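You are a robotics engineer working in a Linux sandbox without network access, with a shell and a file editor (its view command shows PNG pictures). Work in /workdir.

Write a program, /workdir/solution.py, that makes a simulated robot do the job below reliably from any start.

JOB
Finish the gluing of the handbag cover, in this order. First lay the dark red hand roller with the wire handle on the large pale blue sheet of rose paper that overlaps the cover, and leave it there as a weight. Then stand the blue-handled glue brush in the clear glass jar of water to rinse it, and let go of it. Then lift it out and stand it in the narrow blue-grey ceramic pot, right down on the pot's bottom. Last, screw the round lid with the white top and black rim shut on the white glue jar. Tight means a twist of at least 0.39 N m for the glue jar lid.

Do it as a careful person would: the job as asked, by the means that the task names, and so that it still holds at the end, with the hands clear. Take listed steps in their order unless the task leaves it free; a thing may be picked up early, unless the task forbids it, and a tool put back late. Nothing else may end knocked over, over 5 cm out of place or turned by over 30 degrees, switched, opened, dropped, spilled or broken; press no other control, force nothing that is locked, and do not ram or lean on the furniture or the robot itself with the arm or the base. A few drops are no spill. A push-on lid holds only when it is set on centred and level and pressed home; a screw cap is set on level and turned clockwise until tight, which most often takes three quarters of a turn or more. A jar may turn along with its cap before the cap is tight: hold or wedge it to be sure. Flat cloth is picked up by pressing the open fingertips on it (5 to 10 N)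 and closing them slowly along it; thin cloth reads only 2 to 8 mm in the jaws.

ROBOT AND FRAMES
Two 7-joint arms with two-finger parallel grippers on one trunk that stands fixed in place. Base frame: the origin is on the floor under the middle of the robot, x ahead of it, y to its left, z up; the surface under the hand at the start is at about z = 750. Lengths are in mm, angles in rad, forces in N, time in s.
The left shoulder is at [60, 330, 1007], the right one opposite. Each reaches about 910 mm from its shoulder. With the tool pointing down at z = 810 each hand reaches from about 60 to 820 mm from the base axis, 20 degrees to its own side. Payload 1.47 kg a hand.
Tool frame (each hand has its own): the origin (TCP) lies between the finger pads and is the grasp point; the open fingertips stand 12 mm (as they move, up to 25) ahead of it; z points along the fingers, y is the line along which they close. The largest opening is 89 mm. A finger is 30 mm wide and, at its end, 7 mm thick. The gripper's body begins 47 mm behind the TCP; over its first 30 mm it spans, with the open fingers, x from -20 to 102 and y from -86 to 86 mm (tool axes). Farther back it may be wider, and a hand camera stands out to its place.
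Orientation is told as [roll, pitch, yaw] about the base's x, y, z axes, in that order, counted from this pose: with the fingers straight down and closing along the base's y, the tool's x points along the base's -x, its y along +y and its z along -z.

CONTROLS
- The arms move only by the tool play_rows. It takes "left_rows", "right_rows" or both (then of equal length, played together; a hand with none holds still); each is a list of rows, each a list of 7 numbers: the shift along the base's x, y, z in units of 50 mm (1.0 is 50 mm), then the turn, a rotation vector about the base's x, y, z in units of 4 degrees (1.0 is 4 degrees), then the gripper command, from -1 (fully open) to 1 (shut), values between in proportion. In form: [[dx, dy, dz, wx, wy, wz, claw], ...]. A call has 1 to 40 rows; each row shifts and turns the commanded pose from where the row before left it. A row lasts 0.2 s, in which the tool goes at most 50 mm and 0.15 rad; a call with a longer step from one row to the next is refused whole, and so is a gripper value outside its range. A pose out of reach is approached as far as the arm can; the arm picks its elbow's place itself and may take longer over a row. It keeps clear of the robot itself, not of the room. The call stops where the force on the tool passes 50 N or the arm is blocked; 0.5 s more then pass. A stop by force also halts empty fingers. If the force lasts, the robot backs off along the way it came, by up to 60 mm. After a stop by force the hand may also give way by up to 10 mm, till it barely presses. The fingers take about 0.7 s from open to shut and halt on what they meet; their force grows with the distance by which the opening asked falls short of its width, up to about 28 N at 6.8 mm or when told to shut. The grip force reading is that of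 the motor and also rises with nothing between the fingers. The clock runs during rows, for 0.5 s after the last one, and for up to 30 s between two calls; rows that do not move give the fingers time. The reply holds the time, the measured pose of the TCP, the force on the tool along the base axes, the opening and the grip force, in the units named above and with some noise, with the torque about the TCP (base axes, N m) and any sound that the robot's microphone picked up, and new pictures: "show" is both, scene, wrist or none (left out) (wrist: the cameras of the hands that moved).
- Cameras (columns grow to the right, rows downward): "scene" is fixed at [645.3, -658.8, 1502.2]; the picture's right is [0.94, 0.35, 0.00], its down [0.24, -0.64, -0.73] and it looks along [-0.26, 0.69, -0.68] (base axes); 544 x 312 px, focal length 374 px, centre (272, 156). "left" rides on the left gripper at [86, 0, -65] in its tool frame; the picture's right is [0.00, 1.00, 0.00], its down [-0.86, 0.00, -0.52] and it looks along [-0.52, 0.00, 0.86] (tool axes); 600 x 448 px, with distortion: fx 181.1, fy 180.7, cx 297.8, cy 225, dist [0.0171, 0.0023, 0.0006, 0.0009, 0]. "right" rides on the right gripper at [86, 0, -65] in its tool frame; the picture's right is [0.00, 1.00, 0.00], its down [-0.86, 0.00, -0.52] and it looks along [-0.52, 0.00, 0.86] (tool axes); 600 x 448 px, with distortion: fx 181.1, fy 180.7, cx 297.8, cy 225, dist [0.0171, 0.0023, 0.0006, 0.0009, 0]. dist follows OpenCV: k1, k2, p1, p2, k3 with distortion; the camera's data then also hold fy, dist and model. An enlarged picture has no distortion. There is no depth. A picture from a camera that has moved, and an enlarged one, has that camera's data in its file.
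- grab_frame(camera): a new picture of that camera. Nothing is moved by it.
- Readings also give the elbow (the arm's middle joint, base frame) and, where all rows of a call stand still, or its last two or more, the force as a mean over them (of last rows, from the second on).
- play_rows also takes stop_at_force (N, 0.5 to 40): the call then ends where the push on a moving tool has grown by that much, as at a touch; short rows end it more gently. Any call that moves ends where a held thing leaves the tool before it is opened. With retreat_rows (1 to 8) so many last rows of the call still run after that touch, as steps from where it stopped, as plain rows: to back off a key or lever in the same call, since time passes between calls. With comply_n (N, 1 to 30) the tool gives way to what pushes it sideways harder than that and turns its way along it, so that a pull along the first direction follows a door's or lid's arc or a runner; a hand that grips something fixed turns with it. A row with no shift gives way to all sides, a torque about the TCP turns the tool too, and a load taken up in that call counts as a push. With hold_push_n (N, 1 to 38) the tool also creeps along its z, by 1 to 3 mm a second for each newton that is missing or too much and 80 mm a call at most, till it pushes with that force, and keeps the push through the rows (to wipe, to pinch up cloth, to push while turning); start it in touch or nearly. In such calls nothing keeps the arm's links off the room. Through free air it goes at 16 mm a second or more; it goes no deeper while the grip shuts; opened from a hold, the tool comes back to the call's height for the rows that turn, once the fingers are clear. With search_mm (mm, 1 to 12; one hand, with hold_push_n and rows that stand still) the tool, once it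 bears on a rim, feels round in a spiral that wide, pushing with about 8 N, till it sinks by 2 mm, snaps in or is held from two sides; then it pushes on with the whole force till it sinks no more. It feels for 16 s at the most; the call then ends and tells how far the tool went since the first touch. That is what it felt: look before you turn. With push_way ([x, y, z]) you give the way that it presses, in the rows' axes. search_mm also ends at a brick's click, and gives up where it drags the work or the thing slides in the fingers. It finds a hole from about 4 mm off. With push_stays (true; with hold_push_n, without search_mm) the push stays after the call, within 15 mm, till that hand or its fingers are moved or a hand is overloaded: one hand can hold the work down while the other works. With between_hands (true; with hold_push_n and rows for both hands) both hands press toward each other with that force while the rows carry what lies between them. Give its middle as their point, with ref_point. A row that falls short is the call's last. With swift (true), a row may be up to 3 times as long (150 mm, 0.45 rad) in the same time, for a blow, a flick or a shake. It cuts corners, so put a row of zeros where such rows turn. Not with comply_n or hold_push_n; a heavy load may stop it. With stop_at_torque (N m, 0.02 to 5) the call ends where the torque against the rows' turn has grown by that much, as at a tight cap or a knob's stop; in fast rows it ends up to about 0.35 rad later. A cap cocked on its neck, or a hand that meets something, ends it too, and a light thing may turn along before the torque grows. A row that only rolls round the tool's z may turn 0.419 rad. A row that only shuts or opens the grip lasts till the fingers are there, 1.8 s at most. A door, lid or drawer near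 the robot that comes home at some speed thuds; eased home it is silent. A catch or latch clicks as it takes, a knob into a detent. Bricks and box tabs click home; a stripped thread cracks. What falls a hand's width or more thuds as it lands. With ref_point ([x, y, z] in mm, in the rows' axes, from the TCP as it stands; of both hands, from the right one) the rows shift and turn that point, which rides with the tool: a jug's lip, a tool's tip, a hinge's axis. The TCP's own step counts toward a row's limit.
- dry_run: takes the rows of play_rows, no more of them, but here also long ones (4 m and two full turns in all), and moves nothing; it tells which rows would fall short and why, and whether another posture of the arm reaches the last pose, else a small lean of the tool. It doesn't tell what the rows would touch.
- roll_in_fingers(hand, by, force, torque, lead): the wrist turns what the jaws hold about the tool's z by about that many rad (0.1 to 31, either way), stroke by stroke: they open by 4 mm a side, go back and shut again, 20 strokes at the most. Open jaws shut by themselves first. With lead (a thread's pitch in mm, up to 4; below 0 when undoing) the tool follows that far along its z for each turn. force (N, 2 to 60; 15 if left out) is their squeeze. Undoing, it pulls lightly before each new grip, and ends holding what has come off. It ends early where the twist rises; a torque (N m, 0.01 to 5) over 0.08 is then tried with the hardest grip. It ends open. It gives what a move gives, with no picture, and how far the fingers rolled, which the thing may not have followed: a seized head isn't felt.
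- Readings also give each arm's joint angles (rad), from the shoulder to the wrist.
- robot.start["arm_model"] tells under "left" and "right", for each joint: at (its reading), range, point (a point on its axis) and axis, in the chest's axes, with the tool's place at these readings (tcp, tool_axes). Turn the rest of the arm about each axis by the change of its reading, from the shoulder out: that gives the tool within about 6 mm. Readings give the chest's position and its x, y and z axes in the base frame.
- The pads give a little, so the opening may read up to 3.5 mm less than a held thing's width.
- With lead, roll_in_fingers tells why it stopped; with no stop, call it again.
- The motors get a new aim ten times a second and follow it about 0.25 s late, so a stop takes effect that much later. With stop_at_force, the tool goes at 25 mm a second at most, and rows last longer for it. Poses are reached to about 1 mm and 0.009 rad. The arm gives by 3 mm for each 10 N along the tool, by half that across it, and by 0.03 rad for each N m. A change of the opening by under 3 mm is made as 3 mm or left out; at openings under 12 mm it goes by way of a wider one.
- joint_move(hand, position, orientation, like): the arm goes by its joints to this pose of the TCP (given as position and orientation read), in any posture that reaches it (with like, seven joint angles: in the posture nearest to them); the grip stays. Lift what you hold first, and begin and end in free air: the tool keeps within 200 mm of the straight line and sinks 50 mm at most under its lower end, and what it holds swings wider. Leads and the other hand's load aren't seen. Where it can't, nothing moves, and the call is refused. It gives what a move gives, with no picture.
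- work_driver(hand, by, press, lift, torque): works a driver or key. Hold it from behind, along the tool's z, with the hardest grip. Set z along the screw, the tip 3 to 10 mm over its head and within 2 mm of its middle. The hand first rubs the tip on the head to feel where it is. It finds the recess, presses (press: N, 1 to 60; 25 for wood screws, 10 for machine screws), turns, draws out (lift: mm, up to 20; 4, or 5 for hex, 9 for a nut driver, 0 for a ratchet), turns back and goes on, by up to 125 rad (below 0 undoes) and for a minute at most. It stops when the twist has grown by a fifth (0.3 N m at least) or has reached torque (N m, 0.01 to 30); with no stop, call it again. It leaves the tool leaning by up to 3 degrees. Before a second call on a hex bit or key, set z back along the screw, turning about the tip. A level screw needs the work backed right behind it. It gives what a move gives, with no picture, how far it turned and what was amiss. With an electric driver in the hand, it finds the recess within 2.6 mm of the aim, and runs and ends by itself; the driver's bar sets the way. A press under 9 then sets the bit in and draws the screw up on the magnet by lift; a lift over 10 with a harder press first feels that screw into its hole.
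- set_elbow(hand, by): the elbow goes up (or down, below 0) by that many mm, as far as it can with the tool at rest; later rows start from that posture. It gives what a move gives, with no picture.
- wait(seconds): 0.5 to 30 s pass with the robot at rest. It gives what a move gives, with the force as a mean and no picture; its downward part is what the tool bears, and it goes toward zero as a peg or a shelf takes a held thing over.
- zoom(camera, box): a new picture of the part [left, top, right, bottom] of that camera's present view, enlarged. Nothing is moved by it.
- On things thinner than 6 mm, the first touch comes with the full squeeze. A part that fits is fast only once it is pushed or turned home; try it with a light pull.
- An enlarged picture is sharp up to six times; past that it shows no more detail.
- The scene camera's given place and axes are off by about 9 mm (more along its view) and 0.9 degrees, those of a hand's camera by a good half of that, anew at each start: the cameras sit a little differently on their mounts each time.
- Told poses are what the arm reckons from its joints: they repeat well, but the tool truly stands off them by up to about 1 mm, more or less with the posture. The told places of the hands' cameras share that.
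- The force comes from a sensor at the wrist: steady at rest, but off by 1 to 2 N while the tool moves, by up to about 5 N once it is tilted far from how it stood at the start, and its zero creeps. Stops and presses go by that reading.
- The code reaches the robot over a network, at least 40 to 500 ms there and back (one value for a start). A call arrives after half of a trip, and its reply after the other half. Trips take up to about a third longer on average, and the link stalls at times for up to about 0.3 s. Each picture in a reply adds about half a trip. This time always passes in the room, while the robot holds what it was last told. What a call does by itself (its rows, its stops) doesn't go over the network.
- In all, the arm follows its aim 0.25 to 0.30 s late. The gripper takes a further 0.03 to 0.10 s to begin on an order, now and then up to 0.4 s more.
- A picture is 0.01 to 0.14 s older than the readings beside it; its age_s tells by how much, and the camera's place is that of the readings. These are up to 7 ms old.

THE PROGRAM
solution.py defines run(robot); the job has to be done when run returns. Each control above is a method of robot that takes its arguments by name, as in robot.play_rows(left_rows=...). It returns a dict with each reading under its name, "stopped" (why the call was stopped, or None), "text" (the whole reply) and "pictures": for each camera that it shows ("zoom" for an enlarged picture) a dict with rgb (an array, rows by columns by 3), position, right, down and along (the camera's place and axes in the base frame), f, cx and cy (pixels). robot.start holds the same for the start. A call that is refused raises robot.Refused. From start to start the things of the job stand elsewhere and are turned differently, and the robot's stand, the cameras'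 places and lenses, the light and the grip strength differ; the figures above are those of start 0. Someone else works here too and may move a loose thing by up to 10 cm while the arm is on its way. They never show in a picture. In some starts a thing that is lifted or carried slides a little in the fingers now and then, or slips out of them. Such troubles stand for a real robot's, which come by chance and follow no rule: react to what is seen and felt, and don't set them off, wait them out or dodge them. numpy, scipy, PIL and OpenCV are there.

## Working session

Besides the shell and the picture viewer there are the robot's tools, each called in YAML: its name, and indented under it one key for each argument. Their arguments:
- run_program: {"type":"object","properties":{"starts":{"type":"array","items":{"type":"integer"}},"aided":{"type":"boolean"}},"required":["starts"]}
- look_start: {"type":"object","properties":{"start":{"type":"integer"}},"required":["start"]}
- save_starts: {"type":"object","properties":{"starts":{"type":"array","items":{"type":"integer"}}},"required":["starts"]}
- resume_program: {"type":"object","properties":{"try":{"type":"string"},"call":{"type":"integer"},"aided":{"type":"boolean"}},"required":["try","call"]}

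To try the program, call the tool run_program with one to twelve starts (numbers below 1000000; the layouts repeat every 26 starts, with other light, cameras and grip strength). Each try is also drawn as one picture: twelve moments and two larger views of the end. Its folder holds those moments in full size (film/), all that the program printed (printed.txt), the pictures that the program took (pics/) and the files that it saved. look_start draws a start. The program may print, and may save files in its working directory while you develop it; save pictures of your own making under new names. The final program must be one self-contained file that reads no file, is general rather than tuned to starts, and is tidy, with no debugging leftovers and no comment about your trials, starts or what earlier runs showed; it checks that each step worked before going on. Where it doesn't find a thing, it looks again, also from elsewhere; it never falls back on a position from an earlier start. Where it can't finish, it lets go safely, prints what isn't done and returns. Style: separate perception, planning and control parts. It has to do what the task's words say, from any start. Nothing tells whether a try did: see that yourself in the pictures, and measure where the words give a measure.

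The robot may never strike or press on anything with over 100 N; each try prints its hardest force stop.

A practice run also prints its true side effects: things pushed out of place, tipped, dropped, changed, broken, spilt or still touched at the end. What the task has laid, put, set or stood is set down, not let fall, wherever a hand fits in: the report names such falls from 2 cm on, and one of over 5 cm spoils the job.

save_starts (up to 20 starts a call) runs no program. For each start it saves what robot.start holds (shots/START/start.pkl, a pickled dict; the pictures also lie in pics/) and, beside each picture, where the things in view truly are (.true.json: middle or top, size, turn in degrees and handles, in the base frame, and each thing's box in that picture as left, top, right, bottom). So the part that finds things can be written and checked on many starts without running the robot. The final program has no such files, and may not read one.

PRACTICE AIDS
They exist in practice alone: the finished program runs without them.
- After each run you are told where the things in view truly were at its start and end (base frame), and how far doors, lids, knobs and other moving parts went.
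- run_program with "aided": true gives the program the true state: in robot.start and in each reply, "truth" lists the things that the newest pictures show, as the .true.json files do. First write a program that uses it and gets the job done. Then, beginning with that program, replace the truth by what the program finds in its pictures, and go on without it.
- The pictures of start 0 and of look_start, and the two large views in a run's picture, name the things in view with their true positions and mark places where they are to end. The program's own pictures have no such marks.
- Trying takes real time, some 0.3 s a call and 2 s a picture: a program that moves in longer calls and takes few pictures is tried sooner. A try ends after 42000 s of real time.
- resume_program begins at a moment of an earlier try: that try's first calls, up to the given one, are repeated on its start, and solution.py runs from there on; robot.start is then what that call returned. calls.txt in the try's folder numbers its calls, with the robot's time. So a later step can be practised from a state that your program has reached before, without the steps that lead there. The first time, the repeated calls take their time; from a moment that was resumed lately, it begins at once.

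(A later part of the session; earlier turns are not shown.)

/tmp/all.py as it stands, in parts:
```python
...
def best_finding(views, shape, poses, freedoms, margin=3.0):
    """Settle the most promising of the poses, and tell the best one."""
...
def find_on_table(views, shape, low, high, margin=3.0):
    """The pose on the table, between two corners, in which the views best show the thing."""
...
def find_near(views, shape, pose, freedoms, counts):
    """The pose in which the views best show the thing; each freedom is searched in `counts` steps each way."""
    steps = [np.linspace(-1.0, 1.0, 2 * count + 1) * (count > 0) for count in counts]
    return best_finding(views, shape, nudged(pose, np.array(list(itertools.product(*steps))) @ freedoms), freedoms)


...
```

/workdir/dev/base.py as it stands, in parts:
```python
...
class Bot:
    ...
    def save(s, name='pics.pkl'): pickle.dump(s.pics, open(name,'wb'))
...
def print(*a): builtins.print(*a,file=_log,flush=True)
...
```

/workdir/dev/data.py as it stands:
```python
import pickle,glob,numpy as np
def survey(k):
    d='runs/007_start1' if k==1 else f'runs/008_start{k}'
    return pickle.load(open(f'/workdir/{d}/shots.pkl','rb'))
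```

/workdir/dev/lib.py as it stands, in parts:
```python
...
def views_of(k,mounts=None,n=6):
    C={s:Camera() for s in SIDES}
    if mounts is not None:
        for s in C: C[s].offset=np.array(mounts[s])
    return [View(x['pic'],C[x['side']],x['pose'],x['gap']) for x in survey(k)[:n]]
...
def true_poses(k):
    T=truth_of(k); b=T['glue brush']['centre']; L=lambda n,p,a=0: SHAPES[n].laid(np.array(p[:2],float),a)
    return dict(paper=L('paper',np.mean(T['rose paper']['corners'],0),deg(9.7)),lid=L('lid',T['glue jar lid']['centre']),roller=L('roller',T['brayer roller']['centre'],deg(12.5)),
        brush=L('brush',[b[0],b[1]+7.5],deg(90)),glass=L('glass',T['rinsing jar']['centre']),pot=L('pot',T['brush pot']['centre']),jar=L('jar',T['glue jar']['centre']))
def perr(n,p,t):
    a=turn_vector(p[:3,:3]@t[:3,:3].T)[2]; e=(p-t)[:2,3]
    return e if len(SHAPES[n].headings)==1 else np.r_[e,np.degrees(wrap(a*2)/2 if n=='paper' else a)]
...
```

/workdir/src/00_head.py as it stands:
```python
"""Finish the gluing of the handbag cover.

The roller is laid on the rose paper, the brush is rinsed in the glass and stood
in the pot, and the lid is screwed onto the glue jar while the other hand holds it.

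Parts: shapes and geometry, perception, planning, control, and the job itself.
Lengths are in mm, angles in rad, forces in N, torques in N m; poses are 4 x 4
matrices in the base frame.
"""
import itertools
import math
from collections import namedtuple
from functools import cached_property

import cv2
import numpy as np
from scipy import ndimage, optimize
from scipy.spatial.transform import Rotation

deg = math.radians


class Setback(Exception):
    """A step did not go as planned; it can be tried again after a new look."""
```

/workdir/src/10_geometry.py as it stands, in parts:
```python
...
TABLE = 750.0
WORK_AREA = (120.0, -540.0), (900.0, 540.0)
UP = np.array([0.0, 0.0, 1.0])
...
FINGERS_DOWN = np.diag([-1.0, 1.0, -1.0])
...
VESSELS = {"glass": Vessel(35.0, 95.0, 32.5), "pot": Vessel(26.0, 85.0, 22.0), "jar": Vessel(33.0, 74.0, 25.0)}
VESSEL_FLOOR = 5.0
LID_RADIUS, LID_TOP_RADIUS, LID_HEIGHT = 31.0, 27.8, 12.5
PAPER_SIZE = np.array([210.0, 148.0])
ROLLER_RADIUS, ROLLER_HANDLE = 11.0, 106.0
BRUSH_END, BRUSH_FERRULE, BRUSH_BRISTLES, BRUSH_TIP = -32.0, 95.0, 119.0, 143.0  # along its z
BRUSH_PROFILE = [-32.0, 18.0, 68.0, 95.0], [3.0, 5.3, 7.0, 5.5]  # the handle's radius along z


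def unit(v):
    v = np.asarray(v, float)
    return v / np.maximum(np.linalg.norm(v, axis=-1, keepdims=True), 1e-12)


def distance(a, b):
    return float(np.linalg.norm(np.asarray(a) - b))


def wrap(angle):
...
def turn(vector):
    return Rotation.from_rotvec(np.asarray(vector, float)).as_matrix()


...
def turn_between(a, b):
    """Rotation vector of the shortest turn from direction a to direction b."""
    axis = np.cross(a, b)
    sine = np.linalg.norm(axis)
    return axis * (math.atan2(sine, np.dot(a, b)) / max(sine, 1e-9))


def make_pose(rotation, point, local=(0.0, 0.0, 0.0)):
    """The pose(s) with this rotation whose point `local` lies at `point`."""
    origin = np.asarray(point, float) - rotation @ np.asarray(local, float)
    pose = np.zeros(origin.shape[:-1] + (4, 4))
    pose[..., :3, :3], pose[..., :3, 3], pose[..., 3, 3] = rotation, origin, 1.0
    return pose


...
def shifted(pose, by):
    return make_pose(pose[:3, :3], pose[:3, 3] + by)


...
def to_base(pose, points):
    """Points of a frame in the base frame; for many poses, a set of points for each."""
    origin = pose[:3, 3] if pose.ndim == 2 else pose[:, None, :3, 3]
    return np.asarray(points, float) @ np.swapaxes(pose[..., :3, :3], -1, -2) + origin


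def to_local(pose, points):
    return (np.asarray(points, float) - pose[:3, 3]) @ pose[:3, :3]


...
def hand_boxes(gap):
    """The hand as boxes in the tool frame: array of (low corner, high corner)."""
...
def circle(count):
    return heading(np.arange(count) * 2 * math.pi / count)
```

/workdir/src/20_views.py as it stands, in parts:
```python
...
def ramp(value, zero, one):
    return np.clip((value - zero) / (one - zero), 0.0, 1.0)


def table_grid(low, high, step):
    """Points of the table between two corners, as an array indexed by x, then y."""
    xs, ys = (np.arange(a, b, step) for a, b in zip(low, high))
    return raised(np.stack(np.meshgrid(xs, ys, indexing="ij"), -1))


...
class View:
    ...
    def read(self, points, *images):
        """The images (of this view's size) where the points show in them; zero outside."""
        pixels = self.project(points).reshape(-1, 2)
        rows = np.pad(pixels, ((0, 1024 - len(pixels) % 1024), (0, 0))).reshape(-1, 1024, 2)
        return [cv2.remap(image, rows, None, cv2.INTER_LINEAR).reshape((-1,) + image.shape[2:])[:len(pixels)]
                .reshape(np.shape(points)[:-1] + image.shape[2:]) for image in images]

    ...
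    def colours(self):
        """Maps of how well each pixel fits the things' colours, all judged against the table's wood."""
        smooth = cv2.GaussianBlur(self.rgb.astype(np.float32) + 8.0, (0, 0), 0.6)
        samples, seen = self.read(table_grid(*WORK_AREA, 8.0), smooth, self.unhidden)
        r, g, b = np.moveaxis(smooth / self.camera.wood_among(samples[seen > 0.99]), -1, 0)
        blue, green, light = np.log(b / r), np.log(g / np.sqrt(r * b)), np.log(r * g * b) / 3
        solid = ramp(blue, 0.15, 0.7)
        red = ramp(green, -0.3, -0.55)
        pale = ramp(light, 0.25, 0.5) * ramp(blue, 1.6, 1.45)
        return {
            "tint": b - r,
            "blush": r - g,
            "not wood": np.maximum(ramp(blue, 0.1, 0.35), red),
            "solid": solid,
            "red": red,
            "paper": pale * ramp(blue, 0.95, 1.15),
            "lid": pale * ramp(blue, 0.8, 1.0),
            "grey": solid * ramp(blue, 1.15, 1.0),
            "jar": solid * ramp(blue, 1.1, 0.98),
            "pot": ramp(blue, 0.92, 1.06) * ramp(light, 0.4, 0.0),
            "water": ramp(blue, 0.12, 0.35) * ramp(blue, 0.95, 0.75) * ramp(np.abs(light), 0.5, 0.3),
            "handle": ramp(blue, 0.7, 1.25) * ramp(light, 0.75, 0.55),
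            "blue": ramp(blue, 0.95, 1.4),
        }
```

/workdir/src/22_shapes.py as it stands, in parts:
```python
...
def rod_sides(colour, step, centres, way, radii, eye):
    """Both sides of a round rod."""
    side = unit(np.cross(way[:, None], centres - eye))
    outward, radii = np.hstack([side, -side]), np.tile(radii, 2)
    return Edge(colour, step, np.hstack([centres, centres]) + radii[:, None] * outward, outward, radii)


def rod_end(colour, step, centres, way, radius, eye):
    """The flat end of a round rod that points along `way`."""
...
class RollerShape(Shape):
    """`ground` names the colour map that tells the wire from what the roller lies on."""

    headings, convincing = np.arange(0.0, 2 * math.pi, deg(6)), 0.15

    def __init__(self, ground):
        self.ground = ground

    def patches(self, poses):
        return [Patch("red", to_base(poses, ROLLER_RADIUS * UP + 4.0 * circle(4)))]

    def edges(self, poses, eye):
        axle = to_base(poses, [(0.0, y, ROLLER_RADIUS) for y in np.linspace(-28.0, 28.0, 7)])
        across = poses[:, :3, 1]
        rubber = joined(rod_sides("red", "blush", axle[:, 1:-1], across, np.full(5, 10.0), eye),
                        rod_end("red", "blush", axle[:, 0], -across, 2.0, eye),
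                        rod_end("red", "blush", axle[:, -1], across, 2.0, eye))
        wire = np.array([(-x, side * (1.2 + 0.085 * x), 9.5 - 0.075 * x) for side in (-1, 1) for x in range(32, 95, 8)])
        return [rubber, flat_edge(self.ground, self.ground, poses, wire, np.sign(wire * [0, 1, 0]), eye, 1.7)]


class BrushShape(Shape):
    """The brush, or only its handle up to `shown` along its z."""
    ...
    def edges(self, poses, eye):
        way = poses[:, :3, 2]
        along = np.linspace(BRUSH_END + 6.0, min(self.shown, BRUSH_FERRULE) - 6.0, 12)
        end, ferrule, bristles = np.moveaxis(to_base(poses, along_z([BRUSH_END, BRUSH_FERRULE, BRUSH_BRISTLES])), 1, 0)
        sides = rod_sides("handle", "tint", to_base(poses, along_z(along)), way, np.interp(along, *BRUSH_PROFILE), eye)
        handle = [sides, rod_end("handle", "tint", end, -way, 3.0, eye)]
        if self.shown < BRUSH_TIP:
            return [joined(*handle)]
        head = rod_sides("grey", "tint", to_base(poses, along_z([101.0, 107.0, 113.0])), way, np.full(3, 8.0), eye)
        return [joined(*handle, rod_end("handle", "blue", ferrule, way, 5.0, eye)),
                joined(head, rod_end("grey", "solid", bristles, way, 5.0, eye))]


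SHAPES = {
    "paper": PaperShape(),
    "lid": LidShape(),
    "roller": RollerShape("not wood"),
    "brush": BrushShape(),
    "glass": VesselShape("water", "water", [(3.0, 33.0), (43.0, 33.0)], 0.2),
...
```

```bash
cd /workdir; python3 - <<'EOF'
p='/workdir/src/20_views.py'; s=open(p).read()
s=s.replace('''            "not wood": np.maximum(ramp(blue, 0.1, 0.35), red),
''','''            "not wood": not_wood,
            "not ground": np.maximum(not_wood * ramp(blue, 1.15, 1.0), ramp(blue, 0.9, 1.0) * ramp(streak, 0.08, 0.25)),
''').replace('''        pale = ''','''        not_wood = np.maximum(ramp(blue, 0.1, 0.35), red)
        streak = cv2.morphologyEx(light, cv2.MORPH_BLACKHAT, np.ones((11, 11), np.uint8))
        pale = ''').replace("ramp(blue, 0.7, 1.25)","ramp(blue, 0.7, 1.45)")
open(p,'w').write(s)
p='/workdir/src/22_shapes.py'; s=open(p).read()
s=s.replace('''    """`ground` names the colour map that tells the wire from what the roller lies on."""

''','').replace('''    def __init__(self, ground):
        self.ground = ground

''','').replace('self.ground, self.ground','"not ground", "not ground"').replace('RollerShape("not wood")','RollerShape()')
s=s.replace('rod_sides("handle", "tint"','rod_sides("handle", "handle"').replace('rod_end("handle", "tint"','rod_end("handle", "handle"').replace('rod_sides("grey", "tint"','rod_sides("grey", "solid"')
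open(p,'w').write(s)
p='/workdir/src/10_geometry.py'; s=open(p).read()
s=s.replace('''BRUSH_PROFILE = [-32.0, 18.0, 68.0, 95.0], [3.0, 5.3, 7.0, 5.5]  # the handle's radius along z
''','''BRUSH_PROFILE = [-32.0, 18.0, 68.0, 95.0], [3.0, 5.3, 7.0, 5.5]  # the handle's radius along z

# The room that the things take, as cylinders: one end, the other end, the radius.
CYLINDERS = {
    **{name: [((0, 0, 0), (0, 0, vessel.height), vessel.radius)] for name, vessel in VESSELS.items()},
    "lid": [((0, 0, 0), (0, 0, LID_HEIGHT), LID_RADIUS)],
    "roller": [((0, -46, 11), (0, 46, 11), 11.0), ((-16, -42, 8), (-16, 42, 8), 6.0),
               ((-18, 0, 9), (-ROLLER_HANDLE, 0, 9), 9.0)],
    "brush": [((0, 0, BRUSH_END), (0, 0, BRUSH_FERRULE), 6.0), ((0, 0, BRUSH_FERRULE), (0, 0, BRUSH_TIP), 10.0)],
    "paper": [],
}
''')
s+='''

def outside(excess):
    """Signed distance from a body, given by how far a point lies beyond it in each of its directions."""
    return np.linalg.norm(np.maximum(excess, 0.0), axis=-1) + np.minimum(excess.max(-1), 0.0)


def thing_distance(name, pose, points):
    """How far the points are from the thing."""
    nearest = np.full(points.shape[:-1], np.inf)
    for start, end, radius in CYLINDERS[name]:
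        start, end = to_base(pose, [start, end])
        offset = points - (start + end) / 2
        along = offset @ unit(end - start)
        across = np.sqrt(np.maximum(np.einsum("...i,...i", offset, offset) - along ** 2, 0.0))
        nearest = np.minimum(nearest, outside(np.stack([across - radius, np.abs(along) - distance(start, end) / 2], -1)))
    return nearest


@cache
def thing_points(name):
    """Points all over the thing, in its frame."""
    parts = []
    for start, end, radius in CYLINDERS[name]:
        ring = radius * circle(4 + int(radius / 2)) @ turn(turn_between(UP, np.subtract(end, start))).T
        parts.append((np.linspace(start, end, 2 + int(distance(start, end) / 14))[:, None] + ring).reshape(-1, 3))
    return np.vstack(parts)


@cache
def hand_points(gap):
    """Points all over the hand, in the tool frame."""
    parts = []
    for low, high in hand_boxes(gap):
        spacing = 13.0 if high[2] > -100 else 24.0
        grid = np.array(list(itertools.product(*(np.linspace(a, b, 2 + int((b - a) / spacing)) for a, b in zip(low, high)))))
        parts.append(grid[((grid == low) | (grid == high)).any(1)])
    return np.vstack(parts)


'''
open(p,'w').write(s)
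p='/workdir/src/00_head.py'; s=open(p).read()
s=s.replace("from functools import cached_property","from functools import cache, cached_property")
open(p,'w').write(s)
EOF
python3 --version
cat > src/26_scene.py <<'EOF'
def clutter_heights(views, things, step):
    """For each cell of the work area: how high something other than the known things stands on it."""
    grid = table_grid(*WORK_AREA, step)

    def witnesses(points, colour):
        """How many views see the points, and how many of these see bare ground there."""
        maps = [view.read(points, cv2.dilate(view.colours[colour], np.ones((2, 2))), view.unhidden) for view in views]
        filled, seen = np.moveaxis(np.array(maps), 1, 0)
        return (seen > 0.99).sum(0), ((seen > 0.99) & (filled < 0.4)).sum(0)

    seen, bare = witnesses(grid, "not wood")
    wooden = ndimage.binary_opening((bare > 0.6 * seen), iterations=2)
    table = np.zeros(wooden.shape, np.uint8)
    cv2.fillConvexPoly(table, cv2.convexHull(cv2.findNonZero(wooden.astype(np.uint8))), 1)
    standing = ndimage.binary_erosion(table, iterations=2) & (seen > 0)
    for name, pose in things.items():
        standing &= thing_distance(name, pose, grid + 6.0 * UP) > 9.0
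    heights = np.zeros(standing.shape)
    for level in np.arange(3.0, 160.0, step):
        if not standing.any():
            break
        seen, bare = witnesses(grid[standing] + level * UP, "not ground")
        standing[standing] = (seen > 0) & (bare == 0)
        heights[standing] = level + step / 2
    return heights


def find_standing_brush(views, name, foot):
    """The brush, standing in the vessel that has this name and its foot there."""
    vessel = VESSELS[name]
    tips = foot + VESSEL_FLOOR * UP + (vessel.mouth - 6.0) * np.vstack([[0.0] * 3, 0.5 * circle(6), circle(12)])
    rests = foot + vessel.height * UP + (vessel.mouth - 6.0) * np.vstack([0.4 * circle(8), circle(24)])
    poses = np.array([make_pose(turn(turn_between(-UP, tip - rest)) @ FINGERS_DOWN, tip, BRUSH_TIP * UP)
                      for tip in tips for rest in rests])
    freedoms = np.diag([10.0, 10.0, 6.0, 0.1, 0.1, 0.0])[:5]
    return best_finding(views, BrushShape(shown=85.0 if name == "glass" else 55.0), poses, freedoms)


def find_lid_on_jar(views, foot):
    pose = make_pose(np.eye(3), foot + (VESSELS["jar"].height - 8.0) * UP)
    return find_near(views, SHAPES["lid"], pose, np.diag([4.0, 4.0, 8.0, 0.08, 0.08, 0.0])[:5], (1, 1, 2, 0, 0))


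def find_held(views, name, tool, pose):
    """A thing in the fingers. It can have slid along the pads and turned about the line between them."""
    x, y, z = tool[:3, :3].T
    nil = np.zeros(3)
    if name == "brush":
        shifts = [20.0 * pose[:3, 2], 6.0 * pose[:3, 0], 2.0 * y]
        turns, counts = [0.5 * y, 0.02 * pose[:3, 0]], (4, 1, 0, 12, 0)
    else:
        shifts, turns, counts = [9.0 * x, 6.0 * z, 2.0 * y], [0.3 * y], (3, 2, 0, 3)
    freedoms = np.array([[*shift, *nil] for shift in shifts] + [[*nil, *vector] for vector in turns])
    return find_near(views, SHAPES[name], pose, freedoms, counts)


class Scene:
    """What is known of the table: the poses of the job's things, and the clutter around them."""

    CELL = 5.0
    ORDER = ("paper", "glass", "pot", "jar", "roller", "brush", "lid")

    def __init__(self):
        self.poses = {}
        self.clutter = None

    def __getitem__(self, name):
        if name not in self.poses:
            raise Setback(f"the {name} is not to be seen")
        return self.poses[name]

    def place(self, name):
        return self[name][:3, 3]

    def survey(self, views):
        """Take everything in anew."""
        self.poses = {}
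        for name in self.ORDER:
            finding = self._find(views, name, *WORK_AREA)
            if finding.score > SHAPES[name].convincing:
                self.poses[name] = finding.pose
        heights = clutter_heights(views, self.poses, self.CELL)
        levels = np.arange(0.0, 220.0, self.CELL)
        self.clutter = (ndimage.distance_transform_edt(levels >= heights[..., None]) * self.CELL).astype(np.float32)

    def _find(self, views, name, low, high):
        findings = [find_on_table(views, SHAPES[name], low, high)]
        if name == "brush":
            findings += [find_standing_brush(views, vessel, self.place(vessel))
                         for vessel in ("glass", "pot") if vessel in self.poses and findings[0].score < 0.25]
        if name == "lid" and "jar" in self.poses:
            findings.append(find_lid_on_jar(views, self.place("jar")))
        return max(findings, key=lambda finding: finding.score)

    def review(self, views, name):
        """Look for the thing where it was, and then around there. How far it has moved; None if it is not seen."""
        shape, before = SHAPES[name], self[name]
        vessel = self.vessel_of_brush() if name == "brush" else None
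        if vessel:
            self.review(views, vessel)
            finding = find_standing_brush(views, vessel, self.place(vessel))
        else:
            finding = best_finding(views, shape, before[None], shape.freedoms)
            if finding.score < 1.5 * shape.convincing:
                around = find_on_table(views, shape, before[:2, 3] - 140.0, before[:2, 3] + 140.0)
                finding = around if around.score > 1.3 * finding.score else finding
        if finding.score < shape.convincing:
            return None
        if name == self.vessel_of_brush():
            self.poses["brush"] = shifted(self["brush"], finding.pose[:3, 3] - before[:3, 3])
        self.poses[name] = finding.pose
        return distance(finding.pose[:3, 3], before[:3, 3])

    def clutter_distance(self, points):
        cells = (points - [*WORK_AREA[0], TABLE]) / self.CELL
        within = np.clip(cells, 0, np.array(self.clutter.shape) - 1)
        nearest = ndimage.map_coordinates(self.clutter, np.moveaxis(within, -1, 0), order=1)
        return nearest + np.linalg.norm(cells - within, axis=-1) * self.CELL - self.CELL / 2

    def roller_on_paper(self):
        ends = to_local(self["paper"], to_base(self["roller"], [(0, -35, 0), (0, 35, 0), (-70, 0, 0)]))
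        return bool(np.all(np.abs(ends[:, :2]) < PAPER_SIZE / 2))

    def vessel_of_brush(self):
        """The name of the vessel on whose bottom the brush stands, if any."""
        for name in ("glass", "pot"):
            if name in self.poses and "brush" in self.poses and self["brush"][2, 2] < -0.7:
                tip = to_base(self["brush"], BRUSH_TIP * UP) - self.place(name)
                if np.linalg.norm(tip[:2]) < VESSELS[name].radius + 6.0 and tip[2] < VESSEL_FLOOR + 14.0:
                    return name
        return None

    def lid_on_jar(self):
        return distance(self.place("lid"), self.place("jar") + (VESSELS["jar"].height - 8.0) * UP) < 12.0


EOF
cat > dev/t_scene.py <<'EOF'
from lib import *
M=pickle.load(open('mounts.pkl','rb')); ims=[]; out={}
for k in range(13):
    V=views_of(k,M[k]); S=Scene(); t=time.time(); S.survey(V); T=true_poses(k)
    print(k,round(time.time()-t,1),*[f"{n}{perr(n,p,T[n])}" for n,p in S.poses.items()]); out[k]=(S.poses,clutter_heights(V,S.poses,5.0))
    if k in (0,1,4,7,10,12):
        h=out[k][1]; im=cv2.applyColorMap(np.clip(h*3.2,0,255).astype(np.uint8),cv2.COLORMAP_JET)[...,::-1].copy(); g=V[1].read(table_grid(*WORK_AREA,5.),V[1].rgb)[0]; im[h==0]=g[h==0]//2
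        ims.append(cv2.resize(im[::-1,::-1],None,fx=2.8,fy=2.8,interpolation=cv2.INTER_NEAREST))
save('a',ims,3); pickle.dump(out,open('scenes.pkl','wb'))
EOF
cd dev; python3 t_scene.py
```

```text
Python 3.13.15
0 2.6 paper[ 0.  -0.6 -0.1] glass[0.7 0.5] pot[-0.6 -0.3] jar[-0.3  0.3] roller[-1.1  0.4 -3.8] brush[-1.4 -1.1 -1. ] lid[-1.   1.1]
1 2.2 paper[-1.5 -0.6  0.1] glass[-1.5 -0.9] pot[-1.4 -0.7] jar[-1.2 -0.2] roller[-1.5 -0.2 -0.2] brush[-1.6 -2.4  0.1] lid[-1.5  1.2]
2 2.0 paper[-1.8 -0.1  0.4] glass[-2.4 -0.7] pot[-1.4 -4.2] jar[-0.6 -1.5] roller[-0.9  0.4  0.3] brush[-0.7 -2.8  0.3] lid[-0.2  1.6]
3 2.2 paper[ 0.5 -1.6 -0.4] glass[1.5 1.2] pot[-1.5  1.1] jar[0.1 0.9] roller[-1.4 -0.  -0.4] brush[-0.9  0.5 -0.1] lid[-2.1  0.4]
4 2.1 paper[ 0.9 -1.8 -0.4] glass[1.  1.1] pot[-2.  -1.4] jar[-1.9  0.7] roller[-1.1 -2.8 -2.3] brush[-1.9 -1.  -0.9] lid[-1.3 -1.1]
5 2.6 paper[-1.4 -0.6  0. ] glass[-0.3  0.5] pot[-0.4  0. ] jar[-0.4  0.1] roller[-2.1 -1.  -3.6] brush[-1.  -1.5  0.1] lid[-1.6  1.8]
6 2.5 paper[-1.7 -1.2 -0.2] glass[-0.3  0.9] pot[-2.1 -0.2] jar[-2.3  0.3] roller[-3.4  0.5 -2.3] brush[-2.4 -0.5 -0.2] lid[-3.   0.6]
7 2.5 paper[ 0.4 -0.7 -0.1] glass[1.4 0.3] pot[-0.8 -0.6] jar[0.2 0.4] roller[-0.3  0.3  0.5] brush[-1.3 -3.  -1.1] lid[-0.3  0.5]
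8 2.2 paper[ 0.9 -0.7 -0.3] glass[0.2 1.4] pot[-0.6  0.2] jar[-0.7 -1.5] roller[-0.5 -0.3 -0.4] brush[-1.9 -1.3 -1.2] lid[-0.7  0.3]
9 2.4 paper[-0.6 -0.2  0.1] glass[0.3 1. ] pot[1.3 1.7] jar[0.7 1.2] roller[-1.2  1.9  1. ] brush[-0.2 -1.9 -0.2] lid[-0.7  2.3]
10 2.1 paper[-1.7 -0.3  0.3] glass[-0.5 -1.4] pot[ 2.3 -3.1] jar[ 1.5 -2.7] roller[-1.1  1.6  0.4] brush[-0.8 -4.1  0. ] lid[-0.2  1.9]
11 1.5 paper[-1.2 -0.4  0.2] glass[-1.2  0.2] pot[-0.8 -0.3] jar[-0.3 -1.6] roller[-1.2  0.6  0.2] brush[-1.6 -2.1  0. ] lid[-0.8  1.6]
12 2.3 paper[ 0.5 -0.9 -0.4] glass[-0.1  0.3] pot[-2.4  0.1] jar[-1.7 -0.2] roller[-1.3  0.3 -1.1] brush[-1.6 -0.2 -0.3] lid[-1.6 -0.1]
```

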